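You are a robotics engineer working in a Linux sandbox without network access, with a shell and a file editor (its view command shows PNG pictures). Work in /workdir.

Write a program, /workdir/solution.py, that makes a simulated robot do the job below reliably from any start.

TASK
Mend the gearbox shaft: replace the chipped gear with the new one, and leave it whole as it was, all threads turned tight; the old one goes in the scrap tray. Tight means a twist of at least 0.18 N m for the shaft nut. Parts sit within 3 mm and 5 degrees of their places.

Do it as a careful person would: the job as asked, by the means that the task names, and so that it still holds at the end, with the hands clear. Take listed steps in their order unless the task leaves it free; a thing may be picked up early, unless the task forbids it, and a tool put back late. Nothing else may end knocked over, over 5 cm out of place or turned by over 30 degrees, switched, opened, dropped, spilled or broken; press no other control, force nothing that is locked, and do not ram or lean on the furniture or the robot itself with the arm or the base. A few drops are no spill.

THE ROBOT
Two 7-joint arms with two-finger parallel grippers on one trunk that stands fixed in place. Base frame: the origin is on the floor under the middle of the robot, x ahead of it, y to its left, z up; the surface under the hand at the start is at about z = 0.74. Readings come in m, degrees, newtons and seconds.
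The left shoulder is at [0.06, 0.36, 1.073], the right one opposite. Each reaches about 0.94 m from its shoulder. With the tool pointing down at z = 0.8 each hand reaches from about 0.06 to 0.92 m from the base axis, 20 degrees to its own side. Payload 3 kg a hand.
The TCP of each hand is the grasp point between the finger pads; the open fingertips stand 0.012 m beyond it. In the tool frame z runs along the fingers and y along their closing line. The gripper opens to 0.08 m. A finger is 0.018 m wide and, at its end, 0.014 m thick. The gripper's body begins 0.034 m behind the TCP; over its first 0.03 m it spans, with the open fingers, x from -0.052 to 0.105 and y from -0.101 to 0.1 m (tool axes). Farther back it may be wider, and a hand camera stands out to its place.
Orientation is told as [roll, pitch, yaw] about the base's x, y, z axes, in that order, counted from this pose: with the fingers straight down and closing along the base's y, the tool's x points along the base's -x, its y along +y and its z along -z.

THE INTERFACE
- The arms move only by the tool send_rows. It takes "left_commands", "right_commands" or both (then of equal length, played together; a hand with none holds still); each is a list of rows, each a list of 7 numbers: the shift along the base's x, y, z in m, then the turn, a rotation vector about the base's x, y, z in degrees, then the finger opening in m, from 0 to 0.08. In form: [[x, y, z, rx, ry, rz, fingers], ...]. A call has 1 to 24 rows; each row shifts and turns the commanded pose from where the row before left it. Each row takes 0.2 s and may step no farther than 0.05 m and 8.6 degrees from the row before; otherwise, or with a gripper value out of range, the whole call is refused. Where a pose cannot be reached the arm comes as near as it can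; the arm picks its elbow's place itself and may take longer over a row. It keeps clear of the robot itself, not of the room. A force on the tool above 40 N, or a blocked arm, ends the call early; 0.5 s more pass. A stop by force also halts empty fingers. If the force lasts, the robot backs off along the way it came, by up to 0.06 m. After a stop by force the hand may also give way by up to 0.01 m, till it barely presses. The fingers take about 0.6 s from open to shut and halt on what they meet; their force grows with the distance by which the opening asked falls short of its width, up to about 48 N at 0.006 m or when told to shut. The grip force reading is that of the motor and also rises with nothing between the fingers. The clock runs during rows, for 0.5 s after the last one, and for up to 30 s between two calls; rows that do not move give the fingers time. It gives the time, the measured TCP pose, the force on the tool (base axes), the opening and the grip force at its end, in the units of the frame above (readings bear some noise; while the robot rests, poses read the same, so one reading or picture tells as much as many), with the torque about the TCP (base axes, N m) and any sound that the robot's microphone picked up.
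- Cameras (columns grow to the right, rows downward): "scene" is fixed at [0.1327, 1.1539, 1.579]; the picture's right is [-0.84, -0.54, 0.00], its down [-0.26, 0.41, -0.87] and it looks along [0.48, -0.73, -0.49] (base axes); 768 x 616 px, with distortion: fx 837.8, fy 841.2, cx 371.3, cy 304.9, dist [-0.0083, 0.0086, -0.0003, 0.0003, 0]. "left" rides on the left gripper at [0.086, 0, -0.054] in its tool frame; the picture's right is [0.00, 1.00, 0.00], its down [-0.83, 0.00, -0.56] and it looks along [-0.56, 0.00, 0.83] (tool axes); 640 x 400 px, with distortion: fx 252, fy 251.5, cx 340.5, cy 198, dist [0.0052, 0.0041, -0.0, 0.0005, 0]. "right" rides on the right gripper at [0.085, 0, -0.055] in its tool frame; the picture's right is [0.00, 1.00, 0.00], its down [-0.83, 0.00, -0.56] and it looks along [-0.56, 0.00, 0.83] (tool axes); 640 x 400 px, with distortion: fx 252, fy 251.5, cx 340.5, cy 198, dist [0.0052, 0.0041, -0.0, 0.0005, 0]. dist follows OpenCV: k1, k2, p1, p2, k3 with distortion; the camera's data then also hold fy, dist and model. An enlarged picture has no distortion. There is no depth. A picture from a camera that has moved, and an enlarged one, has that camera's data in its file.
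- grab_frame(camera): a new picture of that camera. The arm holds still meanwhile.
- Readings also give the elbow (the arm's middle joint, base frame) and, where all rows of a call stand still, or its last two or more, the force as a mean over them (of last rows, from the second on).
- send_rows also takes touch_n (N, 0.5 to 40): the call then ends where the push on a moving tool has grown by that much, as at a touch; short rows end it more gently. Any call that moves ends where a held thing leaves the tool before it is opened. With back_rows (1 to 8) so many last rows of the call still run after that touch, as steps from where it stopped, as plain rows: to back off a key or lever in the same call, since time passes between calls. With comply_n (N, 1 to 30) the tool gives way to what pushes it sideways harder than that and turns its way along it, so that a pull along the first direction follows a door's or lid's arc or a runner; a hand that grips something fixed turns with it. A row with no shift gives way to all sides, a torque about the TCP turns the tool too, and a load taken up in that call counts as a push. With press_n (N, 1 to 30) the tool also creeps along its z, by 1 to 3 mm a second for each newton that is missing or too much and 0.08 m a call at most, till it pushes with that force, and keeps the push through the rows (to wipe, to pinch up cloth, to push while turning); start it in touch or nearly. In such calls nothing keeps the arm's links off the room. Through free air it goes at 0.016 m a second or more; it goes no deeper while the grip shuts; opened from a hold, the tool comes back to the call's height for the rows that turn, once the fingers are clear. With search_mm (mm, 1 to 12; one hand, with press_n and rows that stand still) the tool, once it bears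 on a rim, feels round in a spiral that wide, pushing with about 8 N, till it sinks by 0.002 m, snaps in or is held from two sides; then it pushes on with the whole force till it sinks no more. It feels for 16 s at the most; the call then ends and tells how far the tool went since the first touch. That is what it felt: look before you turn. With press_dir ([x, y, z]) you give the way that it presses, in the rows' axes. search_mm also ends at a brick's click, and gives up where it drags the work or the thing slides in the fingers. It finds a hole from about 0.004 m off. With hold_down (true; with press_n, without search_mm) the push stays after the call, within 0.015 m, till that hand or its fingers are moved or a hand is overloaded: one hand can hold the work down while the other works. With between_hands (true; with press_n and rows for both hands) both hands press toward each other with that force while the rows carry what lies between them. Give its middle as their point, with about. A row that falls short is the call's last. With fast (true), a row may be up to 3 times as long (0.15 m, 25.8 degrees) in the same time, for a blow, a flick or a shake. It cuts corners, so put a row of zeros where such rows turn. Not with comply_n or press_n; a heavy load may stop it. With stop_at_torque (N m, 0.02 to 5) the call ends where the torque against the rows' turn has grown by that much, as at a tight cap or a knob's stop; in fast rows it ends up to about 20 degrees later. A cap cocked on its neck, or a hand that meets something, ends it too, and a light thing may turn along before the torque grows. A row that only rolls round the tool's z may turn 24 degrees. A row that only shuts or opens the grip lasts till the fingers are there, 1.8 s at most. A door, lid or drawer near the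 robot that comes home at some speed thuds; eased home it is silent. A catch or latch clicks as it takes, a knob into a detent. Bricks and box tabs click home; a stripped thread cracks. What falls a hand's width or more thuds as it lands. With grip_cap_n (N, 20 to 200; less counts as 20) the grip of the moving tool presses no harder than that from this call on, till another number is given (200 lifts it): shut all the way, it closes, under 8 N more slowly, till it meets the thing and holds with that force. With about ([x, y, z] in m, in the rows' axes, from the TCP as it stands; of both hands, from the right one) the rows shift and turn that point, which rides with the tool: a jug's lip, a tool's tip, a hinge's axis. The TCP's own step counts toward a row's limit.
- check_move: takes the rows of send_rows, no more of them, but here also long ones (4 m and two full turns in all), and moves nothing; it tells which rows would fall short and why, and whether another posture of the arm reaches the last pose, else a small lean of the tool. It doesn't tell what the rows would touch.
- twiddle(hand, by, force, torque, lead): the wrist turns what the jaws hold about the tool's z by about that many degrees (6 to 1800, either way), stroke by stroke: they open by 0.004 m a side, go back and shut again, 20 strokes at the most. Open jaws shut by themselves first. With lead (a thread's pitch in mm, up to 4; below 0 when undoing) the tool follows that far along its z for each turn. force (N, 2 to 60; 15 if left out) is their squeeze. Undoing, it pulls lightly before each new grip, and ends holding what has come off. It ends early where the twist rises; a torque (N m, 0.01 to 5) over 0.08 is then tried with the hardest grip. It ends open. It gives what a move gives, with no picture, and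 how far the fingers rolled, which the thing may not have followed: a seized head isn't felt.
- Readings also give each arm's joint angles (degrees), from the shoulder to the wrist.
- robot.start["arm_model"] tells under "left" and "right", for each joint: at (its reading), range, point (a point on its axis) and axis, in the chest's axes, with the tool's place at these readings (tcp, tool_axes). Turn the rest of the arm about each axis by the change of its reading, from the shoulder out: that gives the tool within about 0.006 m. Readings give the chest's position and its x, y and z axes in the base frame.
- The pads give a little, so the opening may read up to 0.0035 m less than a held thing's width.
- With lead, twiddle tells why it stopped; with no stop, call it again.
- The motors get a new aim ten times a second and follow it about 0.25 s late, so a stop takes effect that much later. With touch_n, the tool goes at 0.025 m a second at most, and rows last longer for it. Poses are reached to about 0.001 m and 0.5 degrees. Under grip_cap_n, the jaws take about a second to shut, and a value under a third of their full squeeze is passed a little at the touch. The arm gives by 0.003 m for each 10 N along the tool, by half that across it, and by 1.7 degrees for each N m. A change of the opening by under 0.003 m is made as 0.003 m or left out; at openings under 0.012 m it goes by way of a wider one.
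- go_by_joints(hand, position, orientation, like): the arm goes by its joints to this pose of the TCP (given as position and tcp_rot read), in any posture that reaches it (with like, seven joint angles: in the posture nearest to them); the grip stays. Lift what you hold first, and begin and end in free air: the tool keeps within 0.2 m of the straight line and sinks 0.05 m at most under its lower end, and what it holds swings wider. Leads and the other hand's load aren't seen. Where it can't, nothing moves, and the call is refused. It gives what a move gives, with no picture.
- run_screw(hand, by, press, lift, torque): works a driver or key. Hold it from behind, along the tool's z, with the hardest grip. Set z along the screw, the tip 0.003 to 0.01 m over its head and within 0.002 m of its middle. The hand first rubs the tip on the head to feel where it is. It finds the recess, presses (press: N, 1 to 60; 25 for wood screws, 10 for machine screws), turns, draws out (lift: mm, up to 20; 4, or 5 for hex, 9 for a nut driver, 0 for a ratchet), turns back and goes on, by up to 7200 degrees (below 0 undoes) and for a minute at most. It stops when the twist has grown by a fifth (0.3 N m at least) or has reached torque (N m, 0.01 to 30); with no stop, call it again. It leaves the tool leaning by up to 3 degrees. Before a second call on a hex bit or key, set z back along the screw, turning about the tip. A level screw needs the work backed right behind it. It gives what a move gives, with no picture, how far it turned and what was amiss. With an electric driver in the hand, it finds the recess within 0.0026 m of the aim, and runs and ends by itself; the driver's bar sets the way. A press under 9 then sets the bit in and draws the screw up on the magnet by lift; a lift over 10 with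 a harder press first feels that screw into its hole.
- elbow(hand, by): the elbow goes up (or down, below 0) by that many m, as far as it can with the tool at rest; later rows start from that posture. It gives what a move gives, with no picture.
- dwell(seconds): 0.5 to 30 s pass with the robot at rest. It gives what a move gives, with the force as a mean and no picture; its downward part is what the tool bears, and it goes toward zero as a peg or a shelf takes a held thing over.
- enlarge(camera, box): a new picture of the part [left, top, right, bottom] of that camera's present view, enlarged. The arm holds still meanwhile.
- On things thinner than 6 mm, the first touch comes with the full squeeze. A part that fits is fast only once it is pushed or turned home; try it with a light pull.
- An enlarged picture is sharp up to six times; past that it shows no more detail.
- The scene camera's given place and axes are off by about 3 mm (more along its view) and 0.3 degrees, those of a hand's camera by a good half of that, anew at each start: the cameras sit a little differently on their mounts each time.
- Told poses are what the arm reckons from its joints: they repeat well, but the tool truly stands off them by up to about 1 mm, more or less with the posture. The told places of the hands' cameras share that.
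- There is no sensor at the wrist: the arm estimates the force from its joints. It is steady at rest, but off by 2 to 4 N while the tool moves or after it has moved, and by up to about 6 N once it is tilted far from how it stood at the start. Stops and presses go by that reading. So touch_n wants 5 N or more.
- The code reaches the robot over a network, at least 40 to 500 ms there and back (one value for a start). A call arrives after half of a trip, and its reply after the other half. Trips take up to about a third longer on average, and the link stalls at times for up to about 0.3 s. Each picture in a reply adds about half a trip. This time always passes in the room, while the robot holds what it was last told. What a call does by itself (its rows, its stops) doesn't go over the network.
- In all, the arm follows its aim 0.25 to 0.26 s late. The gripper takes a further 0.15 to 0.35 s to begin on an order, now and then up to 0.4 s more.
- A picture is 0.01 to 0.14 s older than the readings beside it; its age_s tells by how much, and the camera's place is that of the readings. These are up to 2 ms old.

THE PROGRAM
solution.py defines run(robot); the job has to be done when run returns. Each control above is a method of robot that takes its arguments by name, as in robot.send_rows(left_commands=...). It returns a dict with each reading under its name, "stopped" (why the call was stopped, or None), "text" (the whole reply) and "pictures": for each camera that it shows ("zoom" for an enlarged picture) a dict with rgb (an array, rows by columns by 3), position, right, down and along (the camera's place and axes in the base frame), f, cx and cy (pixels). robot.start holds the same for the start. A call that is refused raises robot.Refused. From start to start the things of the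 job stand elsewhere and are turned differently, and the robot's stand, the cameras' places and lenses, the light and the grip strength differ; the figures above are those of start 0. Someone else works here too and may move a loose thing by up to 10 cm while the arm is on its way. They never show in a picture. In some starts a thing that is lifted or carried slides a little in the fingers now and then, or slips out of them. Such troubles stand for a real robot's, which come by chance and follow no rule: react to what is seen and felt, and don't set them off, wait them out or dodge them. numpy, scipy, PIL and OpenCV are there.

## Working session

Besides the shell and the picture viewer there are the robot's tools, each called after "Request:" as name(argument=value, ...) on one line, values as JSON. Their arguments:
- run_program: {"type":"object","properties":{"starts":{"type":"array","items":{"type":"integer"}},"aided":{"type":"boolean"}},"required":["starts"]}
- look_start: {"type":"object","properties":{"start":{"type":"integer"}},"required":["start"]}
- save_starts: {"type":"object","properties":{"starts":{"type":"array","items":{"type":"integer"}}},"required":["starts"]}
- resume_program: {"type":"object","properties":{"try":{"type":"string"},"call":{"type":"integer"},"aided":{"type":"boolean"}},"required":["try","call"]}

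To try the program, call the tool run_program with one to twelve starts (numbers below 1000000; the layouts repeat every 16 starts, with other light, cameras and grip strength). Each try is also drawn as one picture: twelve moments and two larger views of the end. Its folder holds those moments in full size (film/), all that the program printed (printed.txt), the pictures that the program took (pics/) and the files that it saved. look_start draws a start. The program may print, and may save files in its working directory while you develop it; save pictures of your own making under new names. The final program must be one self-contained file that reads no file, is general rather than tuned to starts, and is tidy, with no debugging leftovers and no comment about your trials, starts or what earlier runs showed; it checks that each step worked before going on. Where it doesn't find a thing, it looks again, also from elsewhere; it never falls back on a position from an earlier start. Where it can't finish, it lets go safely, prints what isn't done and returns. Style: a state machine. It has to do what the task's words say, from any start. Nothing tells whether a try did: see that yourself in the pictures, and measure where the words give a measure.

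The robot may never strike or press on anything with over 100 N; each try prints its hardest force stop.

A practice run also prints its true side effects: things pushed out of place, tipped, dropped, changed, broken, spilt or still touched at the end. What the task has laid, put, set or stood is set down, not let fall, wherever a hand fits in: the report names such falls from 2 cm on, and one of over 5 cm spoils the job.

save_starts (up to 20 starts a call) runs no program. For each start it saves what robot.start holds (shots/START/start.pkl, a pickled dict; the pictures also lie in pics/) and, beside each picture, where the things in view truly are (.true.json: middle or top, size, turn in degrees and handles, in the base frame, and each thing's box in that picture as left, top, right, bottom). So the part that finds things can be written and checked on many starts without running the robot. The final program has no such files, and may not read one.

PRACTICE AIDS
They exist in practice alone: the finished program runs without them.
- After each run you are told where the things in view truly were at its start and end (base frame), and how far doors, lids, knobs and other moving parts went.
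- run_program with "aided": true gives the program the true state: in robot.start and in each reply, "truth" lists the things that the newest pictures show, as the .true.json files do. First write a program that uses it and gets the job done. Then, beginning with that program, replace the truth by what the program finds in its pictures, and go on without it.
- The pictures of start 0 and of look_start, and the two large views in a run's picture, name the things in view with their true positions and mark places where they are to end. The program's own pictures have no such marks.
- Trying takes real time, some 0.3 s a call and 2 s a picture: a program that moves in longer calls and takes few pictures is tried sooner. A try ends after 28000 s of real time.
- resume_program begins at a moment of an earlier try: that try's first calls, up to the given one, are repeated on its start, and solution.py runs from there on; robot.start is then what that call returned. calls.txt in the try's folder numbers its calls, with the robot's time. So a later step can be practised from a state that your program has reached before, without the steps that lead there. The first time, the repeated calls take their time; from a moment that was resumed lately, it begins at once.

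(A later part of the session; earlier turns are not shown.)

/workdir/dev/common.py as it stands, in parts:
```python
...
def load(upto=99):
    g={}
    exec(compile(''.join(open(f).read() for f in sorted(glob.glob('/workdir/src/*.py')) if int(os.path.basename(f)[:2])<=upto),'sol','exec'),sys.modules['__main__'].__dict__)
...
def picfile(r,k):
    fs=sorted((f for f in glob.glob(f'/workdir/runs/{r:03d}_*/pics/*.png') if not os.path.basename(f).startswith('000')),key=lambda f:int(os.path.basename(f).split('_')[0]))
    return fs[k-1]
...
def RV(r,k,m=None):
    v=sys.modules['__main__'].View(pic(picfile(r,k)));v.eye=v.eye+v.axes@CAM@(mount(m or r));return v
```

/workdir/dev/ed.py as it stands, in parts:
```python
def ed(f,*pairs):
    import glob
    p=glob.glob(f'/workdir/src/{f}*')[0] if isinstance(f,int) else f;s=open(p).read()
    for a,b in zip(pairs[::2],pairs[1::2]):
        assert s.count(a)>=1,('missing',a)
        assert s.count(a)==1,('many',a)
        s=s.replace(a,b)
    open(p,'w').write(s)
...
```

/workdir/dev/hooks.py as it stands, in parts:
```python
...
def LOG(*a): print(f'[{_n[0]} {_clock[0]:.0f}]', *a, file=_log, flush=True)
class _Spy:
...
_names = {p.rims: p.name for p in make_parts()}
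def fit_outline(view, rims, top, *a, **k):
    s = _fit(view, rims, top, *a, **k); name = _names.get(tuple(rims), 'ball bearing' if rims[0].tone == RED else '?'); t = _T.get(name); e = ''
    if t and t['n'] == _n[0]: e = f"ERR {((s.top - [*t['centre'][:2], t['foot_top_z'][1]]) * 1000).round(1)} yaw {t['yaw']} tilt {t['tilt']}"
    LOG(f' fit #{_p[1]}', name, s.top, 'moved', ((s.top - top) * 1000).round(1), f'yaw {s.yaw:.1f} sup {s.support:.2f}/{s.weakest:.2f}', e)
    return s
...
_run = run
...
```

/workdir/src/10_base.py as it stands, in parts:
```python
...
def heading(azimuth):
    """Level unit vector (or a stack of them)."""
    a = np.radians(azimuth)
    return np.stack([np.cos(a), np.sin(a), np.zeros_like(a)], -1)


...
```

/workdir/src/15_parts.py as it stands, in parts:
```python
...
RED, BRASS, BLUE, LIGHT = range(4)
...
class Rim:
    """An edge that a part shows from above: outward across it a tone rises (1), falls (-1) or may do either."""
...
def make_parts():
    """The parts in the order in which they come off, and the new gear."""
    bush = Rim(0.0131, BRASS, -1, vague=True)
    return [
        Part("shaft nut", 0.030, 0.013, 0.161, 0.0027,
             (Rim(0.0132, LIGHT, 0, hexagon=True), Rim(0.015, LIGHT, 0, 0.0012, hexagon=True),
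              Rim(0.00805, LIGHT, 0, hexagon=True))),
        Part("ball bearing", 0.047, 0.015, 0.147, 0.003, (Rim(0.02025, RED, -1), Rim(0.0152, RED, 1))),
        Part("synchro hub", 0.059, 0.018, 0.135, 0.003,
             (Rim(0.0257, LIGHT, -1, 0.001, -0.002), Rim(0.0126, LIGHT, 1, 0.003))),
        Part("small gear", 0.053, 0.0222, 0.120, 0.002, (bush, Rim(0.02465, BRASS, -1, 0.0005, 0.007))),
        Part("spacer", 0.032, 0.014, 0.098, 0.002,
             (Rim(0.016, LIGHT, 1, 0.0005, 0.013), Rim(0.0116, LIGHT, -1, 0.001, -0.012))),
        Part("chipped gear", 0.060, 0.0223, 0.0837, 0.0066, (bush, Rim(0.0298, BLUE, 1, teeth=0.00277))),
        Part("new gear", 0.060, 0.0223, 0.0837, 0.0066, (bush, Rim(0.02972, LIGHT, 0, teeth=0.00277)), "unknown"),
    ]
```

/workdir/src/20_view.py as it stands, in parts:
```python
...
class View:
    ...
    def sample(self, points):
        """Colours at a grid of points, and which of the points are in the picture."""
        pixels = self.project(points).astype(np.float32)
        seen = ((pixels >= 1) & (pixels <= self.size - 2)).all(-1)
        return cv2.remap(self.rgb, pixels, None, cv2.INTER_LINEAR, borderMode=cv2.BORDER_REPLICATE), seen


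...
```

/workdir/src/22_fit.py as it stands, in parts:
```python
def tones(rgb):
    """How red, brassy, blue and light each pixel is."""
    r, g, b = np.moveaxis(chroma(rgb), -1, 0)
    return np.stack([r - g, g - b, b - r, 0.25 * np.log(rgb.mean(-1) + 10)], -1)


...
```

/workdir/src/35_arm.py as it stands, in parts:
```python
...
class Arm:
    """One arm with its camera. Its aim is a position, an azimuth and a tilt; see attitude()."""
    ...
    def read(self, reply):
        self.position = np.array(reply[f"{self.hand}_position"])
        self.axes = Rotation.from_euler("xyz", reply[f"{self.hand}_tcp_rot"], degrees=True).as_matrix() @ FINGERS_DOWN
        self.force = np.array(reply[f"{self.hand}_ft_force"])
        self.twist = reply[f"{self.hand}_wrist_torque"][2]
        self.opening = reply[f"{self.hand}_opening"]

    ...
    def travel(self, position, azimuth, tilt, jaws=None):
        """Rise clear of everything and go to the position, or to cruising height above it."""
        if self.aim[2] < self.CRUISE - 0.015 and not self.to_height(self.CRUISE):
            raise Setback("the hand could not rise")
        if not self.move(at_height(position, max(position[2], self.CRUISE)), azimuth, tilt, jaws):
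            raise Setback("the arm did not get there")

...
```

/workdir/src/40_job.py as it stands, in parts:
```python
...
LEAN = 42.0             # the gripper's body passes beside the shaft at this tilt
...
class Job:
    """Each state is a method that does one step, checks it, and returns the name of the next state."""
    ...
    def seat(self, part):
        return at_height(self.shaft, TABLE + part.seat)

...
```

```bash
cd /workdir && sed -n 1,420p src/40_job.py
```

```text
# ----------------------------------------------------------------------------------- the job

LEAN = 42.0             # the gripper's body passes beside the shaft at this tilt
TILTS = tuple(np.arange(0.0, LEAN + 1, 3.0))
PITCH = 0.0015
SAFE_GAP = 0.011
TIGHT = 0.35            # N m, well over the 0.18 asked for, as the reading is rough


@dataclass
class Grip:
    arm: Arm
    azimuth: float
    tilt: float
    offset: np.ndarray      # from the middle of the part's top to the TCP
    merit: float = 0.0


class Job:
    """Each state is a method that does one step, checks it, and returns the name of the next state."""
    STATES = ("survey", "sight", "choose", "search", "unscrew", "pull_off", "park", "scrap", "fetch", "drag",
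              "slide_on", "press", "screw", "recover", "give_up", "finish")

    def __init__(self, robot):
        self.robot = robot
        self.arms = [Arm(robot, "left"), Arm(robot, "right")]
        self.main = None        # the arm that works at the shaft
        self.parts = make_parts()
        self.nut, self.bearing, self.hub, self.small, self.spacer, self.old, self.new = self.parts
        self.part = None        # the one that the present state deals with
        self.held = None        # its Grip, while it is in a hand
        self.table = self.tray = self.shaft = self.spline_yaw = None
        self.tight = False
        self.setbacks = 0

    def run(self):
        state = "survey"
        while state:
            try:
                state = getattr(self, state)()
            except (Setback, self.robot.Refused) as trouble:
                print(f"{state}: {trouble}")
                self.setbacks += 1
                if state in ("give_up", "finish"):
                    return
                state = "recover" if self.setbacks < 15 and self.tray is not None else "give_up"

    # ---- what is where

    def seat(self, part):
        return at_height(self.shaft, TABLE + part.seat)

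    def seated(self, part):
        return part.place == "shaft" and part.top[2] - self.seat(part)[2] < 0.002

    @property
    def work_azimuth(self):
        return self.main.model.bearing(self.shaft) + 10 * self.main.side

    def posts(self):
        """Everything that stands in the way of the present part, as upright cylinders."""
        x, y, _ = self.shaft
        posts = [(x, y, r, TABLE + h) for r, h in ((0.008, 0.163), (0.012, 0.147), (0.03, 0.069), (0.036, 0.049))]
        posts += [(x + dx, y + dy, 0.012, TABLE + 0.008)
                  for dx in np.linspace(-0.045, 0.045, 5) for dy in np.linspace(-0.05, 0.05, 5)]
        posts += [(*p.top[:2], p.width / 2, p.top[2]) for p in self.parts
                  if p is not self.part and p.place in ("shaft", "table", "tray")]
        for a, b in zip(self.tray, np.roll(self.tray, 1, axis=0)):
            posts += [(*p[:2], 0.004, p[2]) for p in np.linspace(a, b, 12)]
        return posts + self.table.posts()

    def use(self, arm):
        for other in self.arms:
            if other is not arm:
                other.rest()
        return arm

    def overlook(self, point):
        near = self.main and self.main.model.reach(point) < 0.87
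        arm = self.use(self.main if near else min(self.arms, key=lambda a: a.model.reach(point)))
        arm.overlook(point)
        return arm

    def tiles(self, first):
        """Places from which the whole table is seen closely, beginning with the given one."""
        rest = grid((0.66, -0.6), (0.9, 0.81), 0.2, TABLE).reshape(-1, 3)
        rest = [p for p in rest if self.table.bare[norm(self.table.points - p) < 0.08].any()]
        return [at_height(first, TABLE)] + sorted(rest, key=lambda p: norm(p - first))

    def locate_tray(self, near):
        for tile in self.tiles(near):
            corners = find_tray(self.overlook(tile).frame(), tile)
            if corners is not None and norm((corners.mean(0) - tile)[:2]) > 0.04:
                corners = find_tray(self.overlook(corners.mean(0)).frame(), tile)
            if corners is not None:
                self.tray = corners
                return
        raise Setback("the scrap tray is not to be seen")

    def note(self, view, seen):
        """Record a sighting of the present part."""
        self.part.top = seen.top
        self.part.yaw = hub_yaw(view, seen.top) if self.part is self.hub else seen.yaw

    def look_at_shaft(self, heights=(0.0, 0.006)):
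        """Whether the present part is on the shaft."""
        arm, part = self.use(self.main), self.part
        arm.travel(self.shaft - 0.022 * heading(self.work_azimuth), self.work_azimuth, LEAN, 0.08)
        view = arm.look(self.seat(part), 0.05)
        seen = fit_outline(view, part.rims, self.seat(part), 0.005, heights)
        if seen.support < 0.35:
            return False
        self.note(view, seen)
        part.place = "shaft"
        return True

    def look_in_hand(self):
        """Check that the part is still held, and see how it sits in the fingers now."""
        arm, part = self.held.arm, self.part
        self.check_hold()
        view = arm.look(arm.position - self.held.offset, 0.042)
        seen = fit_outline(view, part.rims, arm.position - self.held.offset, 0.008, (0.0, -0.004, -0.008),
                           arm.azimuth + 90 if part is self.nut else None)
        if seen.support > 0.3:
            self.note(view, seen)
            self.held.offset = arm.position - seen.top

    def check_hold(self):
        if not -0.009 < self.held.arm.opening - self.part.width < 0.004:
            raise Setback(f"the {self.part.name} is not in the fingers")

    # ---- planning

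    def best_grip(self, top, uses, phase=None, opening=None, hook=0, least=SAFE_GAP):
        """The roomiest way to have the fingers at the present part when its top is there, or None.

        uses holds pairs of an arm and its allowed tilts. phase fixes the azimuth to a sixth of a turn.
        With hook (1 or -1), that finger's tip is in the bore.
        """
        best, posts = None, self.posts()
        for arm, tilts in uses:
            bearing = arm.model.bearing(top)
            swings = np.arange(-20.0, 121, 10)
            if phase is not None:
                swings = wrap(arm.side * (phase - bearing), 60) + np.arange(0, 121, 60)
            swing, tilt = (a.ravel() for a in np.meshgrid(swings, tilts))
            azimuth = bearing + arm.side * swing
            offset = self.part.grip_offset(azimuth, tilt)
            if hook:
                offset = -0.002 * UP - attitude(azimuth, tilt) @ [-0.004, hook * 0.047, 0.01]
            room = arm.model.room(top + offset, azimuth, tilt, opening or self.part.gape, posts)
            merit = np.where(room > least, np.minimum(room, 0.025) - 5e-5 * abs(swing - 10), -1)
            i = merit.argmax()
            if merit[i] > (best.merit if best else -1):
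                best = Grip(arm, azimuth[i], tilt[i], offset[i], merit[i])
        return best

    def tray_grip(self, uses):
        top = at_height(self.tray.mean(0), TABLE + 0.004 + self.part.height)
        return top, self.best_grip(top, uses, opening=self.part.width + 0.006, least=0.003)

    def free_spot(self, then=None):
        """A place for the held part, where an arm and tilt named by then can take it up again."""
        part, held = self.part, self.held
        spots = grid((0.5, -0.8), (1.0, 0.8), 0.015, TABLE + part.height).reshape(-1, 3)
        spots = spots[self.table.margin(spots) > 0.06]
        others = [(p.top, 0.105) for p in self.parts if p.place == "table"]
        for centre, distance in others + [(self.shaft, 0.15), (self.tray.mean(0), 0.145)]:
            spots = spots[norm((spots - centre)[:, :2]) > distance]
        posts = self.posts()
        for arm, tilt in [(held.arm, held.tilt)] + ([then] if then else []):
            if len(spots):
                azimuths, tilts = arm.model.bearing(spots) + 10 * arm.side, np.full(len(spots), tilt)
                places = spots + part.grip_offset(azimuths, tilts)
                spots = spots[arm.model.room(places, azimuths, tilts, part.gape, posts) > SAFE_GAP + 0.004]
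        if not len(spots):
            raise Setback(f"there is no room to set the {part.name} down")
        between_arms = self.main.side * (spots - self.shaft)[:, 1] < 0
        return spots[(norm(spots - self.shaft) + 0.3 * (between_arms != bool(then))).argmin()]

    # ---- handling

    def grasp(self, grip, top):
        """Sink round the present part from above and shut the fingers on it."""
        arm, part, place = grip.arm, self.part, top + grip.offset
        arm.move(at_height(place, arm.aim[2]), grip.azimuth, grip.tilt, part.gape)
        if arm.feel_down(place[2], step=0.005) > 0.003:
            raise Setback(f"the fingers met something above the {part.name}")
        arm.set_jaws(0.0)
        part.place, self.held = "hand", grip
        self.check_hold()

    def carry(self, top, azimuth):
        """Bring the held part above the place."""
        held = self.held
        held.offset = turn(UP, azimuth - held.arm.azimuth) @ held.offset
        held.arm.travel(at_height(top + held.offset, TABLE), azimuth, held.tilt)
        self.check_hold()

    def set_down(self, top, azimuth, place="table"):
        arm, part = self.held.arm, self.part
        self.carry(top, azimuth)
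        arm.to_height(top[2] + self.held.offset[2] + 0.04)
        self.look_in_hand()
        goal = top + self.held.offset
        arm.move(at_height(goal, arm.aim[2]))
        gap = arm.feel_down(goal[2] - 0.003, step=0.004)
        self.check_hold()
        if gap > 0.009:
            raise Setback(f"something is in the way under the {part.name}")
        arm.set_jaws(part.gape if place == "table" else part.width + 0.006)
        part.place, part.top, self.held = place, top, None
        arm.to_height(arm.CRUISE)

    def set_aside(self, then=None):
        spot = self.free_spot(then)
        self.set_down(spot, self.held.arm.model.bearing(spot) + 10 * self.held.arm.side)

    def stroke(self, way):
        """The longest turn by whole flats of the nut that the wrist has room for."""
        middle = self.main.model.bearing(self.shaft) + 135 * self.main.side
        return way * 60 * ((way * (middle - self.main.azimuth) + 150) // 60)

    def grasp_nut(self, way):
        """Take the nut on the shaft from above, with the wrist wound back for turning it that way."""
        arm = self.main
        azimuth = self.work_azimuth + wrap(self.nut.yaw + 90 - self.work_azimuth, 60)
        arm.travel(self.shaft, azimuth, 0.0, self.nut.gape)
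        arm.follow(arm.roll(self.stroke(-way), 0.0, self.nut.gape))
        grip = Grip(arm, arm.azimuth, 0.0, self.nut.grip_offset(arm.azimuth, 0.0))
        self.grasp(grip, at_height(self.shaft, self.nut.top[2]))

    def regrip_nut(self, way):
        arm = self.main
        height = max(self.nut.top[2], self.seat(self.nut)[2]) + self.nut.grip_offset(0.0, 0.0)[2]
        arm.move(at_height(self.shaft, height), jaws=0.046)
        arm.follow(arm.roll(self.stroke(-way), 0.0, 0.046)[1:])
        arm.move(jaws=0.0)
        self.check_hold()

    # ---- states

    def survey(self):
        """Map the table and find the shaft and the tray."""
        views = [View(picture) for picture in self.robot.start["pictures"].values()]
        for x in (0.78, 0.66):
            views += [self.overlook(np.array([x, y, TABLE])).frame() for y in (-0.15, 0.5)]
            for plate in Table(views).plates():
                arm, top = self.overlook(plate), plate + self.bearing.seat * UP
                seen = fit_outline(arm.look(top, 0.06), self.bearing.rims[:1], top, 0.035)
                if seen.support > 0.4:
                    self.shaft, self.table = seen.top, Table(views + [arm.frame()])
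                    self.locate_tray(np.array([x, -0.15, TABLE]))
                    self.table.clear(self.shaft, 0.085)
                    self.table.clear(self.tray.mean(0), 0.1)
                    self.main = min(self.arms, key=lambda a: a.model.reach(self.shaft))
                    return "sight"
        raise Setback("the shaft is not to be seen")

    def sight(self):
        """See the bearing from several sides: that gives the shaft's axis and the camera's true place."""
        arm, rows, sightings = self.use(self.main), [], []
        for swing, tilt in ((200, 0.0), (110, 0.0), (20, 0.0), (0, LEAN)):
            arm.travel(self.shaft, self.work_azimuth + swing * arm.side, tilt, 0.08)
            seen = fit_outline(arm.look(self.shaft, 0.04), self.bearing.rims[:1], self.shaft)
            if seen.support > 0.3:
                weight = 2 if tilt else 1
                rows.append(weight * np.c_[np.eye(3), -arm.axes])
                sightings.append(weight * (seen.top - arm.axes @ arm.mount_error))
        if len(rows) < 3:
            raise Setback("the bearing is not clearly seen")
        rows.append([[0, 0, 1, 0, 0, 0]])
        sightings.append([TABLE + self.bearing.seat])
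        solution = np.linalg.lstsq(np.vstack(rows), np.concatenate(sightings), rcond=None)[0]
        self.shaft, arm.mount_error = solution[:3], solution[3:]
        for part in self.parts:
            part.top = self.seat(part)
        return "choose"

    def choose(self):
        """Decide from where the parts are what comes next."""
        for self.part in self.parts:
            if self.part.place == "unknown":
                return "search"
        if self.old.place != "tray":
            self.part = next(p for p in self.parts if p.place in ("hand", "shaft") or p is self.old)
            if self.part.place == "shaft":
                return "unscrew" if self.part is self.nut else "pull_off"
            if self.part.place == "hand":
                return "scrap" if self.part is self.old else "park"
            return "fetch"
        for self.part in (self.new, self.spacer, self.small, self.hub, self.bearing, self.nut):
            if self.part.place != "shaft":
                return "slide_on" if self.part.place == "hand" else "fetch"
            if self.part is self.nut and not self.tight:
                return "screw"
            if not self.seated(self.part):
                return {self.bearing: "press", self.nut: "unscrew"}.get(self.part, "pull_off")
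        return "finish"

    def search(self):
        """Find the present part on the table."""
        part = self.part
        known = [p.top for p in self.parts if p.place in ("table", "tray")] + [self.shaft]
        for tile in self.tiles(part.top):
            arm, top = self.overlook(tile), tile + part.height * UP
            view = arm.look(top, 0.15)
            seen = fit_outline(view, part.rims, top, 0.13, avoid=known)
            if seen.support > 0.3:
                view = arm.look(seen.top, 0.07)
                seen = fit_outline(view, part.rims, view.onto(seen.top, top[2]))
            if seen.support > 0.4 and abs(seen.top[2] - top[2]) < 0.02:
                seen.top = view.onto(seen.top, top[2])
                self.note(view, seen)
                part.place = "table"
                self.table.clear(part.top, 0.045)
                return "choose"
        print(f"the {part.name} is not to be found")
        return "give_up"

    def unscrew(self):
        """Turn the nut stroke by stroke until a light pull lifts it."""
        arm, nut, self.tight = self.main, self.nut, False
        if not self.look_at_shaft():
            raise Setback("the nut is not seen on the shaft")
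        self.grasp_nut(1)
        for _ in range(20):
            angle = self.stroke(1)
            if not arm.follow(arm.roll(angle, PITCH * angle / 360, 0.0)[1:]):
                raise Setback("the nut does not turn")
            nut.top = nut.top + PITCH * angle / 360 * UP
            before = arm.position[2]
            arm.to_height(before + 0.004)
            self.check_hold()
            if arm.position[2] - before > 0.003 and arm.to_height(arm.CRUISE - 0.01, step=0.005, touch_n=12):
                self.check_hold()
                return "choose"
            self.regrip_nut(1)
        raise Setback("the nut does not come off")

    def pull_off(self):
        """Draw the topmost part up off the shaft."""
        arm, part = self.main, self.part
        if not self.look_at_shaft((0.0, 0.006, part.top[2] - self.seat(part)[2])):
            raise Setback(f"the {part.name} is not seen on the shaft")
        if part is self.hub and self.spline_yaw is None:
            self.spline_yaw = part.yaw
        top = self.seat(part) if self.seated(part) else part.top
        self.grasp(Grip(arm, self.work_azimuth, LEAN, part.grip_offset(self.work_azimuth, LEAN)), top)
        for _ in range(3):
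            lifted = arm.to_height(arm.CRUISE, step=0.005, touch_n=35 if part is self.bearing else 20)
            self.check_hold()
            if lifted:
                return "choose"
        raise Setback(f"the {part.name} sticks on the shaft")

    def park(self):
        self.set_aside()
        return "choose"

    def scrap(self):
        """Set the chipped gear into the tray, or down where it can be taken so that it gets there."""
        top, grip = self.tray_grip([(self.held.arm, [self.held.tilt])])
        if grip:
            self.set_down(top, grip.azimuth, "tray")
            return "choose"
        _, grip = self.tray_grip([(arm, TILTS) for arm in self.arms])
        if not grip:
            raise Setback("the scrap tray is out of reach")
        self.set_aside((grip.arm, grip.tilt))
        return "choose"

    def fetch(self):
        """Pick the present part up from the table, by way of a handier place if need be."""
        part = self.part
        if part is self.old:
            goal = self.tray_grip([(arm, TILTS) for arm in self.arms])[1]
            then = goal.arm, goal.tilt
        else:
            then = self.main, 0.0 if part is self.nut else LEAN
        for _ in range(3):
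            flats = part.yaw + 90 if part is self.nut else None
            splines = self.work_azimuth + part.yaw - self.spline_yaw if part is self.hub else flats
            direct = self.best_grip(part.top, [(then[0], then[1:])], splines)
            grip = direct or self.best_grip(part.top, [(arm, TILTS) for arm in self.arms], flats)
            if not grip:
                return "drag"
            if self.approach(grip):
                break
        self.grasp(grip, part.top)
        grip.arm.to_height(grip.arm.CRUISE)
        self.check_hold()
        if not direct:
            self.set_aside(then)
        return "choose"

    def approach(self, grip):
        """Hover over the present part and look at it. True if it lies as the grip was planned for."""
        arm, part = self.use(grip.arm), self.part
        hover, expected, yaw = part.top + grip.offset + 0.04 * UP, part.top, part.yaw
        if norm(arm.aim - hover) > 0.03 or abs(arm.azimuth - grip.azimuth) > 15:
            arm.travel(hover, grip.azimuth, grip.tilt, 0.08)
        arm.move(hover, grip.azimuth, grip.tilt, step=0.025)
        view = arm.look(part.top, 0.055)
        seen = fit_outline(view, part.rims, part.top, 0.02)
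        if seen.support < 0.35:
            raise Setback(f"the {part.name} is not where it was")
        seen.top = view.onto(seen.top, expected[2])
        self.note(view, seen)
        turned = part in (self.nut, self.hub) and abs(wrap(part.yaw - yaw, 60)) > 2
        return norm(part.top - expected) < 0.004 and not turned

    def drag(self):
        """Hook a fingertip into the bore and draw the part to where the fingers get round it."""
        part = self.part
        hooks = [self.best_grip(part.top, [(arm, TILTS) for arm in self.arms], opening=0.08, hook=side, least=0.005)
                 for side in (1, -1)]
        if not any(hooks):
            raise Setback(f"the {part.name} is out of reach")
        grip = max(filter(None, hooks), key=lambda g: g.merit)
```

```bash
cd /workdir && sed -n '421,$p' src/40_job.py; cat dev/hooks.py; cat build.sh
```

```text
        arm = grip.arm
        self.approach(grip)
        place = part.top + grip.offset
        arm.move(at_height(place, arm.aim[2]))
        if arm.feel_down(place[2]) > 0.002:
            raise Setback(f"the fingertip missed the bore of the {part.name}")
        way = at_height(grip.offset, 0) / norm(grip.offset[:2]) * 0.06 - 0.02 * heading(arm.model.bearing(place))
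        arm.move(place + way, step=0.005, touch_n=12)
        part.top = at_height(arm.position - grip.offset, part.top[2]) - 0.06 * way
        arm.move(arm.aim - 0.06 * way)
        arm.to_height(arm.CRUISE)
        return "fetch"

    def slide_on(self):
        """Lower the held part over the shaft as far as it slides."""
        arm, part = self.main, self.part
        azimuth = self.work_azimuth
        self.carry(self.shaft, azimuth)
        if part is self.nut:
            self.held.offset = turn(UP, self.stroke(1)) @ self.held.offset
            arm.follow(arm.roll(self.stroke(1), 0.0, 0.0))
        stand = {self.bearing: 0.0115, self.nut: 0.0105}.get(part, 0.0)
        for _ in range(4):
            arm.to_height(TABLE + 0.169 + part.height + self.held.offset[2], step=0.005)
            self.look_in_hand()
            twist = wrap(self.spline_yaw - part.yaw, 60) if part is self.hub else 0.0
            self.held.offset = turn(UP, twist) @ self.held.offset
            goal = self.seat(part) + self.held.offset + stand * UP
            arm.move(at_height(goal, arm.aim[2]), arm.azimuth + twist)
            gap = arm.feel_down(goal[2] - 0.004) - 0.004
            self.check_hold()
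            if gap < 0.002:
                break
        else:
            raise Setback(f"the {part.name} does not go onto the shaft")
        part.top = arm.position - self.held.offset
        if part is self.nut:
            return "screw"
        arm.set_jaws(part.gape)
        part.place, self.held = "shaft", None
        arm.to_height(arm.CRUISE, step=0.015)
        if not self.look_at_shaft((stand, stand + 0.006)):
            raise Setback(f"the {part.name} is not seen on the shaft")
        return "choose"

    def press(self):
        """Push the bearing home with the fingertips, one on each side of the thread."""
        arm = self.main
        arm.travel(self.shaft, self.work_azimuth + 20 * arm.side, 0.0, 0.022)
        arm.to_height(self.seat(self.bearing)[2] + 0.012 - 0.019, step=0.003, touch_n=33)
        arm.to_height(arm.CRUISE, step=0.015)
        if not self.look_at_shaft() or not self.seated(self.bearing):
            raise Setback("the bearing is not home")
        return "choose"

    def screw(self):
        """Run the nut down and turn it tight."""
        arm, nut = self.main, self.nut
        if nut.place == "shaft":
            self.grasp_nut(-1)
        arm.to_height(arm.position[2] - 0.0015)
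        for _ in range(22):
            angle, before = self.stroke(-1), arm.position[2]
            ran = arm.follow(arm.roll(angle, PITCH * angle / 360, 0.0)[1:], stop_at_torque=TIGHT)
            self.check_hold()
            nut.top = nut.top + (arm.position[2] - before) * UP
            if not ran and self.tighten():
                break
            self.regrip_nut(-1)
        else:
            raise Setback("the nut does not come tight")
        arm.set_jaws(nut.gape)
        nut.place, self.held, self.tight = "shaft", None, True
        arm.to_height(arm.CRUISE, step=0.015)
        if not self.look_at_shaft() or not self.seated(nut):
            raise Setback("the nut is tight but not down")
        return "choose"

    def tighten(self):
        """Turn on in small steps; True once the nut holds against enough twist."""
        arm = self.main
        arm.move(azimuth=arm.azimuth + 0.5)
        slack = max(arm.twist, 0.0)
        for _ in range(8):
            arm.move(azimuth=arm.azimuth - 1.2)
            if arm.twist - slack > TIGHT:
                return True
        return False

    def recover(self):
        """Free the hand and find out where the present part is."""
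        part = self.part
        if part is None:
            return "sight"
        if self.held and self.held.arm.opening > part.width - 0.009:
            arm = self.held.arm
            if arm.to_height(arm.CRUISE, step=0.005, touch_n=12):
                self.set_aside()
                return "choose"
        if self.held:
            part.top = self.held.arm.position
        for arm in self.arms:
            if arm.aim[2] < arm.CRUISE + 0.01:
                arm.set_jaws(part.gape)
                arm.to_height(arm.CRUISE, step=0.01)
        part.place, self.held = "unknown", None
        self.look_at_shaft(np.arange(0, 0.165 + part.height - part.seat, 0.006))
        return "choose"

    def give_up(self):
        """Put down what is held and tell what is left to do."""
        undone = [f"the {p.name} is not in its place" for p in self.parts
                  if p is not self.old and (p.top is None or not self.seated(p))]
        undone += ["the chipped gear is not in the scrap tray"] * (self.old.place != "tray")
        undone += ["the nut has not been tightened"] * (not self.tight)
        print("Not done: " + "; ".join(undone))
        if self.held:
            self.held.arm.feel_down(TABLE + 0.014, step=0.005)
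            self.held.arm.set_jaws(self.part.gape)
        return "finish"

    def finish(self):
        for arm in self.arms:
            arm.rest()


def run(robot):
    Job(robot).run()


# ======================= development hooks =======================
import time as _time
np.set_printoptions(precision=4, suppress=True, linewidth=200)
_T = {}; _clock = [0.0]; _n = [0]; _p = [0, 0]; _log = open('log.txt', 'w')
def LOG(*a): print(f'[{_n[0]} {_clock[0]:.0f}]', *a, file=_log, flush=True)
class _Spy:
    def __init__(s, r): s.r = r; s.start = r.start; s.Refused = r.Refused; s.truth(r.start)
    def truth(s, o):
        for t in o.get('truth') or []:
            if 'centre' in t and not (t['name'] in ('synchro hub', 'brass synchro ring') and .78 < t['centre'][2] < .81 and t['tilt'] == 0 and 'large gear' in _T and np.hypot(*(np.array(t['centre']) - _T['large gear']['centre'])[:2]) < .005):
                _T[t['name'].replace('black ', '')] = dict(t, n=_n[0])
    def __getattr__(s, name):
        def call(**k):
            o = getattr(s.r, name)(**k); _n[0] += 1; _clock[0] = o.get('clock', _clock[0])
            if name in ('enlarge', 'grab_frame'): s.truth(o); _p[0] += 1; _p[1] = _p[0]
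            for h in ('left', 'right'):
                if h + '_commands' in k or k.get('hand') == h:
                    extra = [l[:130] for l in o['text'].split('\n') if not l.startswith(('left_', 'right_', 'chest', 'clock')) and 'joints allow' not in l and 'stops so far' not in l]
                    rows = np.array(k.get(h + '_commands', [[0] * 7]))
                    LOG('   .', h[0], len(rows), 'd', (rows[:, :3].sum(0) * 1000).round(1), rows[:, 5].sum().round(), 'p', np.array(o[h + '_position']), 'f', o[h + '_ft_force'], 'tz', o[h + '_wrist_torque'][2], 'o', o[h + '_opening'], o[h + '_grasp_force'], 'q', np.round(o[h + '_joint angles']).astype(int), *(['!!'] + extra if extra else []))
            return o
        return call
_fit = fit_outline
_names = {p.rims: p.name for p in make_parts()}
def fit_outline(view, rims, top, *a, **k):
    s = _fit(view, rims, top, *a, **k); name = _names.get(tuple(rims), 'ball bearing' if rims[0].tone == RED else '?'); t = _T.get(name); e = ''
    if t and t['n'] == _n[0]: e = f"ERR {((s.top - [*t['centre'][:2], t['foot_top_z'][1]]) * 1000).round(1)} yaw {t['yaw']} tilt {t['tilt']}"
    LOG(f' fit #{_p[1]}', name, s.top, 'moved', ((s.top - top) * 1000).round(1), f'yaw {s.yaw:.1f} sup {s.support:.2f}/{s.weakest:.2f}', e)
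    return s
def _wrap(name):
    f = getattr(Job, name)
    def g(self, *a, **k):
        LOG('STATE', name, self.part.name if self.part else '')
        try: return f(self, *a, **k)
        except Setback as e: LOG('SETBACK', e); raise
        finally:
            if name == 'sight': LOG(' shaft', self.shaft, 'mount', self.main.mount_error * 1000, self.main.hand)
    setattr(Job, name, g)
for _s in Job.STATES: _wrap(_s)
_run = run
def run(robot):
    t = _time.time()
    try: _run(_Spy(robot))
    finally: print(f'calls {_n[0]} sim {_clock[0]:.0f} real {_time.time() - t:.0f}')
#!/bin/bash
cd /workdir; cat src/*.py > solution.py; for f in "$@"; do cat dev/$f.py >> solution.py; done; python -m py_compile solution.py && wc -l solution.py
```

```bash
cd /workdir && cat dev/common.py dev/ed.py dev/pv.py dev/lg.sh; ls; ls runs 2>/dev/null; ls */ | head -80
```

```text
import glob,json,pickle,os,sys,re
def load(upto=99):
    g={}
    exec(compile(''.join(open(f).read() for f in sorted(glob.glob('/workdir/src/*.py')) if int(os.path.basename(f)[:2])<=upto),'sol','exec'),sys.modules['__main__'].__dict__)
import numpy as np,cv2
np.set_printoptions(precision=4,suppress=True,linewidth=200)
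def pic(f):
    f=f.replace('.png','')
    d=json.load(open(f+'.json'));d['rgb']=cv2.imread(f+'.png')[...,::-1];return d
def start(n): return pickle.load(open(f'/workdir/shots/{n}/start.pkl','rb'))
def sheet(ims,cols,out='v/a.png',labels=None):
    ims=[np.ascontiguousarray(np.clip(i,0,255).astype(np.uint8)) for i in ims]
    ims=[np.ascontiguousarray(np.dstack([i]*3)) if i.ndim==2 else i for i in ims]
    if labels:
        for i,l in zip(ims,labels):cv2.putText(i,str(l),(3,14),0,.45,(255,255,0),1)
    h=max(i.shape[0] for i in ims);w=max(i.shape[1] for i in ims);ims=[np.pad(i,((0,h-i.shape[0]+2),(0,w-i.shape[1]+2),(0,0))) for i in ims]
    while len(ims)%cols:ims.append(ims[0]*0)
    cv2.imwrite(out,np.vstack([np.hstack(ims[i:i+cols]) for i in range(0,len(ims),cols)])[...,::-1])
def picfile(r,k):
    fs=sorted((f for f in glob.glob(f'/workdir/runs/{r:03d}_*/pics/*.png') if not os.path.basename(f).startswith('000')),key=lambda f:int(os.path.basename(f).split('_')[0]))
    return fs[k-1]
def mount(r):
    m=re.search(r'mount \[(.*?)\]',open(glob.glob(f'/workdir/runs/{r:03d}_*/log.txt')[0]).read());return np.array(m.group(1).split(),float)/1000
CAM=np.array([[0,1,0],[-.8267,0,-.5626],[-.5626,0,.8267]])
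def RV(r,k,m=None):
    v=sys.modules['__main__'].View(pic(picfile(r,k)));v.eye=v.eye+v.axes@CAM@(mount(m or r));return v
def ed(f,*pairs):
    import glob
    p=glob.glob(f'/workdir/src/{f}*')[0] if isinstance(f,int) else f;s=open(p).read()
    for a,b in zip(pairs[::2],pairs[1::2]):
        assert s.count(a)>=1,('missing',a)
        assert s.count(a)==1,('many',a)
        s=s.replace(a,b)
    open(p,'w').write(s)
def sub(f,name,new):
    "replace a whole def (method or function)"
    import glob,re
    p=glob.glob(f'/workdir/src/{f}*')[0];s=open(p).read()
    m=re.search(r'^( *)def '+name+r'\(.*\n(?:(?:\1 +.*)?\n)*',s,re.M);assert m,name
    tail=m.group(0)[len(m.group(0).rstrip('\n')):]
    open(p,'w').write(s[:m.start()]+(new.strip('\n')+tail if new.strip() else '')+s[m.end():])
# pv.py cols width RUN:k,k,k ...
import sys;sys.path.insert(0,'/workdir/dev')
from common import *
if os.path.exists('/workdir/v/b.png'):os.remove('/workdir/v/b.png')
cols,w=int(sys.argv[1]),int(sys.argv[2]);ims=[];L=[]
for a in sys.argv[3:]:
    r,ks=a.split(':')
    for k in ks.split(','):
        f=sorted(glob.glob(f'/workdir/runs/{int(r):03d}_*/film/*'))[int(k[1:])] if k[0]=='f' else picfile(int(r),int(k))
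        im=cv2.imread(f)[...,::-1];ims.append(cv2.resize(im,(w,im.shape[0]*w//im.shape[1]),interpolation=cv2.INTER_AREA));L.append(r+':'+k)
sheet(ims,cols,'/workdir/v/b.png',L)
#!/bin/bash
# lg.sh RUN : short log ; lg.sh RUN a b : full log of calls a..b
d=$(ls -d /workdir/runs/$(printf %03d $1)_*)
if [ -z "$2" ]; then grep -vE "^\[[0-9 ]*\]    \. [^!]*$|STATE choose" $d/log.txt | sed -E 's/\] +fit/] fit/; s/ +/ /g; s/ f \[.*!!/ !!/' | cut -c1-190
else awk -v a=$2 -v b=$3 '{n=substr($1,2)+0} n>=a&&n<=b' $d/log.txt | grep -v "STATE choose" | sed -E 's/ +/ /g; s/, / /g' | cut -c1-${4:-220}; fi
__pycache__
build.sh
dev
pics
runs
shots
solution.py
src
start0
v
002_start8
003_start8
004_start8
005_start8
006_start8
007_start8
008_start8
009_start8
010_start8
011_start8
012_start8
013_start8
015_start0
016_start0
__pycache__/:
solution.cpython-313.pyc

dev/:
common.py
e1.py
e2.py
e3.py
e4.py
e5.py
ed.py
hooks.py
kin.py
lg.sh
lib.py
model.py
mont.py
pv.py

pics/:

runs/:
002_start8
003_start8
004_start8
005_start8
006_start8
007_start8
008_start8
009_start8
010_start8
011_start8
012_start8
013_start8
015_start0
016_start0

shots/:
0
1
10
1003
11
12
13
14
15
16
17
18
19
2
20
21
22
25
28
29
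3
30
4
5
50009
6
7
777778
8
9

src/:
10_base.py
15_parts.py
20_view.py
22_fit.py
24_table.py
30_kin.py
35_arm.py
40_job.py

start0/:
```

View /workdir/v/b.png

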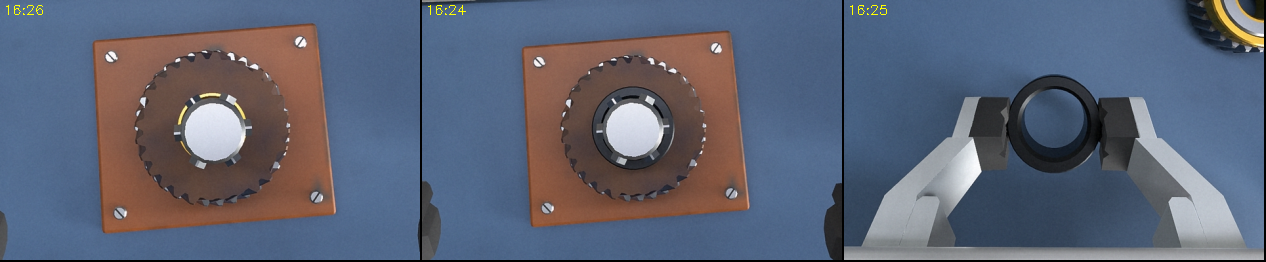

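```bash
cd /workdir && cat > dev/t1.py <<'E'
import sys;sys.path.insert(0,'dev')
from common import *
load()
v=RV(16,26)
P=make_parts();old=P[5]
top=np.array([.77,.17,.74+.0837])
print(open(picfile(16,26).replace('.png','.json')).read()[:300])
for rims in [old.rims,(Rim(0.0298,LIGHT,0,teeth=.00277),),(Rim(0.0298,LIGHT,1,teeth=.00277),),(Rim(0.0298,BLUE,0,teeth=.00277),),P[6].rims]:
    for k in (26,24):
        v=RV(16,k);s=fit_outline(v,rims,top,.005,(0,.006));print(k,s.top,s.yaw,s.support,s.weakest)
rgb,_=v.sample(top+heading(np.arange(0,360,10.))[:,None]*np.linspace(.019,.025,4)[:,None]);print(np.median(tones(rgb).reshape(-1,4),0))
E
python dev/t1.py; head -5 runs/016*/calls.txt | cut -c1-150; tail -3 runs/016*/calls.txt | cut -c1-150; dev/lg.sh 16 | tail -22; ls runs/016*
```

```text
{"position": [0.7766, 0.1721, 1.0409], "right": [-0.0807, -0.9968, 0.0035], "down": [-0.9878, 0.0795, -0.1333], "along": [0.1327, -0.0142, -0.9911], "f": 853.6, "cx": 321.7, "cy": 67.7, "age_s": 0.047}
26 [0.7729 0.1705 0.8258] 3.200435202107943 0.09821428571428571 0.08928571428571429
24 [0.7698 0.1703 0.8199] -0.0005144761047676874 0.33035714285714285 0.10714285714285714
26 [0.7701 0.1707 0.822 ] 4.799913785399184 0.5178571428571429 0.5178571428571429
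24 [0.7706 0.1702 0.8224] 1.599554260280137 0.4107142857142857 0.4107142857142857
26 [0.77   0.1707 0.8215] 1.5990209220397733 0.39285714285714285 0.39285714285714285
24 [0.7704 0.1703 0.8212] 1.5993517504008494 0.35714285714285715 0.35714285714285715
26 [0.7703 0.1707 0.8239] 11.199710775577076 0.26785714285714285 0.26785714285714285
24 [0.7704 0.1701 0.8233] 11.199952229078997 0.4107142857142857 0.4107142857142857
26 [0.7693 0.1704 0.828 ] 1.600371124504466 0.2857142857142857 0.23214285714285715
24 [0.7699 0.1704 0.8208] -0.0027773402084613923 0.3928571428571429 0.23214285714285715
[ 0.0899  0.0268 -0.1159  1.1054]
1 4.6 s send_rows
2 9.9 s send_rows
3 11.5 s send_rows
4 11.6 s grab_frame
5 15.3 s send_rows
182 336.2 s send_rows
183 336.3 s enlarge
184 341.3 s send_rows
[145 261] fit #171 chipped gear [0.7731 0.1707 0.827 ] moved [3. 0.5 3.3] yaw 3.2 sup 0.10/0.09 ERR [3.1 0.7 3. ] yaw -90.0 tilt 0
[145 261] SETBACK the chipped gear is not seen on the shaft
[145 261] STATE recover chipped gear
[149 265] fit #176 chipped gear [0.7666 0.17 0.9057] moved [-3.5 -0.1 82. ] yaw 4.8 sup 0.17/0.11 ERR [-3.4 0. 81.7] yaw -90.0 tilt 0
[149 265] STATE search chipped gear
[151 267] fit #179 chipped gear [0.7919 0.1278 0.7612] moved [ 21.8 -42.4 -1.1] yaw 1.6 sup 0.07/0.05 ERR [ 21.9 -42.2 -62.8] yaw -90.0 tilt 0
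[153 269] fit #182 chipped gear [0.7338 0.1226 0.7533] moved [-126.2 -77.4 -9. ] yaw 4.8 sup 0.10/0.02 ERR [-36.2 -47.4 -70.7] yaw -90.0 tilt 0
[155 273] fit #185 chipped gear [0.7923 0.2162 0.7432] moved [132.3 16.2 -19.1] yaw 8.0 sup 0.10/0.05 ERR [ 22.3 46.2 -80.8] yaw -90.0 tilt 0
[157 276] fit #188 chipped gear [0.807 0.1209 0.7509] moved [-53. 120.9 -11.4] yaw 1.6 sup 0.12/0.07 ERR [ 37. -49.1 -73.1] yaw -90.0 tilt 0
[159 279] fit #191 chipped gear [0.7479 0.1194 0.7539] moved [ 87.9 119.4 -8.4] yaw 3.2 sup 0.09/0.09 ERR [-22.1 -50.6 -70.1] yaw -90.0 tilt 0
[161 284] fit #194 chipped gear [0.8622 0.2707 0.7617] moved [ 2.2 -129.3 -0.6] yaw 8.0 sup 0.07/0.04 ERR [ 92.2 100.7 -62.3] yaw -90.0 tilt 0
[163 287] fit #197 chipped gear [0.5326 0.5234 0.7623] moved [-127.4 123.4 -0. ] yaw 4.8 sup 0.03/0.00 ERR [-237.4 353.4 -61.7] yaw -90.0 tilt 0
[166 295] fit #201 chipped gear [ 0.7793 -0.0818 0.7597] moved [-80.7 118.2 -2.6] yaw 6.6 sup 0.02/0.00 ERR [ 9.3 -251.8 -64.3] yaw -90.0 tilt 0
[169 304] fit #205 chipped gear [ 0.7855 -0.0913 0.7578] moved [125.5 108.7 -4.5] yaw 9.6 sup 0.12/0.00 ERR [ 15.5 -261.3 -66.2] yaw -90.0 tilt 0
[171 311] fit #208 chipped gear [0.9653 0.5014 0.7468] moved [105.3 -98.6 -15.5] yaw 3.2 sup 0.16/0.04 ERR [195.3 331.4 -77.2] yaw -90.0 tilt 0
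[173 315] fit #211 chipped gear [0.5341 0.6978 0.7625] moved [-125.9 97.8 0.2] yaw 1.6 sup 0.01/0.00 ERR [-235.9 527.8 -61.5] yaw -90.0 tilt 0
[176 322] fit #215 chipped gear [ 0.972 -0.4411 0.7736] moved [112. -41.1 11.3] yaw 4.7 sup 0.10/0.05 ERR [ 202. -611.1 -50.4] yaw -90.0 tilt 0
[178 325] fit #218 chipped gear [ 0.7503 -0.4436 0.7962] moved [ 90.3 -43.6 33.9] yaw 3.4 sup 0.10/0.02 ERR [ -19.7 -613.6 -27.8] yaw -90.0 tilt 0
[181 332] fit #222 chipped gear [0.8048 0.7958 0.7661] moved [-55.2 -4.2 3.8] yaw 1.6 sup 0.03/0.00 ERR [ 34.8 625.8 -57.9] yaw -90.0 tilt 0
[183 336] fit #225 chipped gear [0.7379 0.7879 0.7806] moved [ 77.9 -12.1 18.3] yaw -0.1 sup 0.06/0.04 ERR [-32.1 617.9 -43.4] yaw -90.0 tilt 0
[183 336] STATE give_up chipped gear
[183 336] STATE finish chipped gear
calls.txt
film
film.png
log.txt
pics
printed.txt
solution.py
```

```bash
cd /workdir && cat >> dev/hooks.py <<'E'
import pickle as _pk, io as _io, zlib as _zl, base64 as _b64
class _P(_pk.Pickler):
    def persistent_id(s, o):
        if isinstance(o, _Spy): return 'robot'
        if isinstance(o, type) and globals().get(o.__name__) is o and o.__name__ != 'Rotation': return o.__name__
class _U(_pk.Unpickler):
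    def persistent_load(s, k): return s.robot if k == 'robot' else globals()[k]
def _dump(job, name):
    for a in job.arms: a.lens.rgb = None
    b = _io.BytesIO(); _P(b).dump(job.__dict__)
    with open('states.txt', 'a') as f: print(_n[0], name, job.part.name.replace(' ', '_') if job.part else '-', _b64.b64encode(_zl.compress(b.getvalue())).decode(), file=f)
_RESUME = None
def _resume(robot):
    n, name, _, blob = _RESUME.split(); _n[0] = int(n)
    u = _U(_io.BytesIO(_zl.decompress(_b64.b64decode(blob)))); u.robot = robot; old = u.load()
    init = Arm.__init__; Arm.__init__ = lambda *a: None
    job = Job(robot); Arm.__init__ = init
    job.__dict__.update(old)
    for p, q in zip(job.parts, make_parts()):
        for k, v in q.__dict__.items():
            if k not in p.__dict__ or k in ('width', 'height', 'seat', 'tips', 'rims'): setattr(p, k, v)
    job.survey = lambda: name
    job.run()
E
python - <<'E'
import sys;sys.path.insert(0,'/workdir/dev')
from ed import *
ed('/workdir/dev/hooks.py',"        LOG('STATE', name, self.part.name if self.part else '')\n","        LOG('STATE', name, self.part.name if self.part else '')\n        if name not in ('choose', 'survey'): _dump(self, name)\n",
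"    try: _run(_Spy(robot))","    try: (_resume if _RESUME else _run)(_Spy(robot))")
E
cat > dev/rs.sh <<'E'
#!/bin/bash
# rs.sh RUN : list states ; rs.sh RUN CALL [extra dev files]: build for resuming there
d=$(ls -d /workdir/runs/$(printf %03d $1)_*)
if [ -z "$2" ]; then cut -d' ' -f1-3 $d/states.txt | tr '\n' ';'; echo; exit; fi
c=$2; shift; shift
/workdir/build.sh hooks "$@"; echo "_RESUME = '$(grep "^$c " $d/states.txt | head -1)'" >> /workdir/solution.py; echo $(basename $d) $(grep "^$c " $d/states.txt | head -1 | cut -d' ' -f1-3)
E
chmod +x dev/rs.sh
cat > solution.py <<'E'
def run(robot):
    for i in range(4):
        robot.send_rows(left_commands=[[-0.015,0.001,0,0,0,0,0.08]]+[[0,0,0,0,0,0,0.08]])
        y=225-18*(i+1)
        robot.enlarge(camera='left',box=[280,y-60,400,y+60])
E
```

```text
(no output)
```

Request:
resume_program(try="016_start0", call=145)

```text
start 0: the program ran to its end; ended at 266 s after 8 calls; force stops 0; side effects: none; picture: runs/017_start0/film.png
truly, at the start (base frame, m): large gear middle [0.77, 0.17, 0.778], turned -90.0 degrees; synchro hub middle [0.77, 0.17, 0.795], turned -90.0 degrees; brass synchro ring middle [0.77, 0.17, 0.805], turned -90.0 degrees; new gear middle [0.766, 0.011, 0.751], turned -121.0 degrees; black spacer middle [0.77, 0.17, 0.831], turned -90.0 degrees; small gear middle [0.77, 0.17, 0.849], turned -90.0 degrees; synchro hub middle [0.77, 0.17, 0.866], turned -90.0 degrees; ball bearing middle [0.77, 0.17, 0.88], turned -90.0 degrees; shaft nut middle [0.77, 0.17, 0.895], turned -90.0 degrees; chipped gear middle [0.77, 0.17, 0.813], turned -90.0 degrees; scrap tray top [0.82, -0.13, 0.744], turned -90.0 degrees; scrap tray middle [0.82, -0.13, 0.755], turned -90.0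 degrees
truly, at the end (base frame, m): large gear middle [0.77, 0.17, 0.778], turned -90.0 degrees; brass synchro ring middle [0.77, 0.17, 0.785], turned -90.0 degrees; synchro hub middle [0.77, 0.17, 0.795], turned -90.0 degrees; brass synchro ring middle [0.77, 0.17, 0.805], turned -90.0 degrees; new gear middle [0.766, 0.011, 0.751], turned -121.0 degrees; black spacer middle [0.681, 0.565, 0.747], turned -57.0 degrees; small gear middle [0.773, 0.503, 0.751], turned -60.0 degrees; brass synchro ring middle [0.773, 0.502, 0.758], turned -61.0 degrees; synchro hub middle [0.71, 0.414, 0.749], turned -68.0 degrees; ball bearing middle [0.77, 0.324, 0.747], turned -67.0 degrees; shaft nut middle [0.664, 0.28, 0.746], turned 33.0 degrees; chipped gear middle [0.77, 0.17, 0.813], turned -90.0 degrees; scrap tray top [0.82, -0.13, 0.744], turned -90.0 degrees; leaflet middle [0.95, 0.354, 0.873], turned -92.0 degrees; scrap tray middle [0.82, -0.13, 0.755], turned -90.0 degrees; top left locker door middle [0.804, -0.651, 1.357], turned to 0.0 degrees (shut 0.0, open 105.0)
truly, parts that move: top left locker door turns from 0 (shut) to 105 (open) degrees: 0 at the start, 0 to 0 on the way, 0 at the end
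```

```bash
cd /workdir && python dev/pv.py 4 400 17:1,2,3,4 && cat > dev/t1.py <<'E'
import sys;sys.path.insert(0,'dev')
from common import *
load()
P=make_parts();old=P[5]
top=np.array([.77,.17,.74+.0837])
for rims in [old.rims,(old.rims[0],Rim(0.0298,LIGHT,0,teeth=.00277),)]:
    for k in (1,2,3,4):
        v=RV(17,k,16);s=fit_outline(v,rims,top,.005,(0,.006));print(k,s.top,s.yaw,s.support,s.weakest)
E
python dev/t1.py
```

```text
1 [0.7648 0.1651 0.8297] 11.199899034876328 0.04464285714285714 0.017857142857142856
2 [0.7728 0.174  0.8341] 1.6018683194908834 0.11607142857142858 0.10714285714285714
3 [0.7704 0.1703 0.8243] 6.398432335235149 0.5535714285714286 0.5357142857142857
4 [0.7707 0.1702 0.8248] 4.807043959100622 0.5 0.39285714285714285
1 [0.7702 0.1707 0.8219] 4.800878401476007 0.4642857142857143 0.42857142857142855
2 [0.7705 0.1702 0.8235] 3.199488986252006 0.48214285714285715 0.4642857142857143
3 [0.7704 0.1703 0.8236] 3.201823807513224 0.5267857142857143 0.4642857142857143
4 [0.7706 0.1702 0.8251] 3.201384067432919 0.4910714285714286 0.35714285714285715
```

View /workdir/v/b.png

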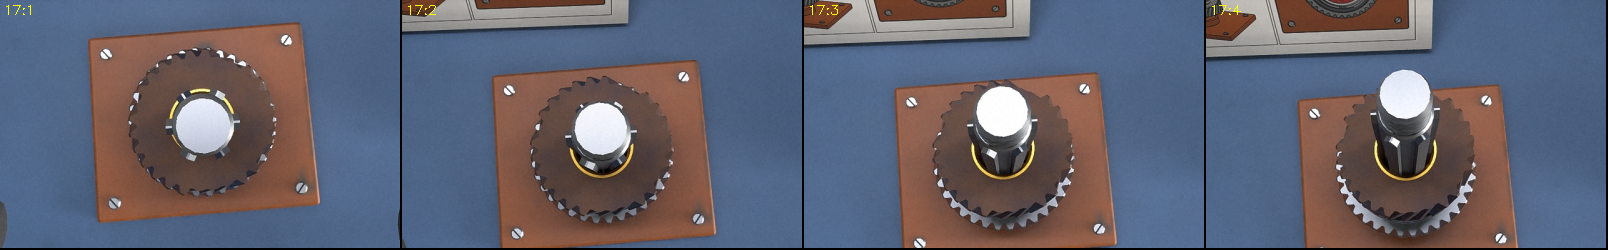

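```bash
cd /workdir && python - <<'E'
import sys;sys.path.insert(0,'/workdir/dev')
from ed import *
ed(15,"(bush, Rim(0.0298, BLUE, 1, teeth=0.00277))","(bush, teeth)","(bush, Rim(0.02972, LIGHT, 0, teeth=0.00277))","(bush, teeth)",
"    bush = Rim(0.0131, BRASS, -1, vague=True)\n","    bush, teeth = Rim(0.0131, BRASS, -1, vague=True), Rim(0.02972, LIGHT, 0, teeth=0.00277)\n")
ed(40,"""        arm.travel(self.shaft - 0.022 * heading(self.work_azimuth), self.work_azimuth, LEAN, 0.08)
""","""        back = 0.065 if part in (self.old, self.new) else 0.022     # from above, the shaft hides a gear's bush
        arm.travel(self.shaft - back * heading(self.work_azimuth), self.work_azimuth, LEAN, 0.08)
""","""        seen = fit_outline(view, part.rims, self.seat(part), 0.005, heights)
        if seen.support < 0.35:""","""        seen = fit_outline(view, part.rims, self.seat(part), 0.005, heights)
        if seen.support < 0.3:""")
ed('/workdir/dev/hooks.py',"name = _names.get(tuple(rims), 'ball bearing' if rims[0].tone == RED else '?');","name = _J[0].part.name if _J[0].part else 'ball bearing';",
"_names = {p.rims: p.name for p in make_parts()}","_J = [None]","        LOG('STATE', name,","        _J[0] = self; LOG('STATE', name,")
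E
./build.sh hooks
```

```text
1157 solution.py
```

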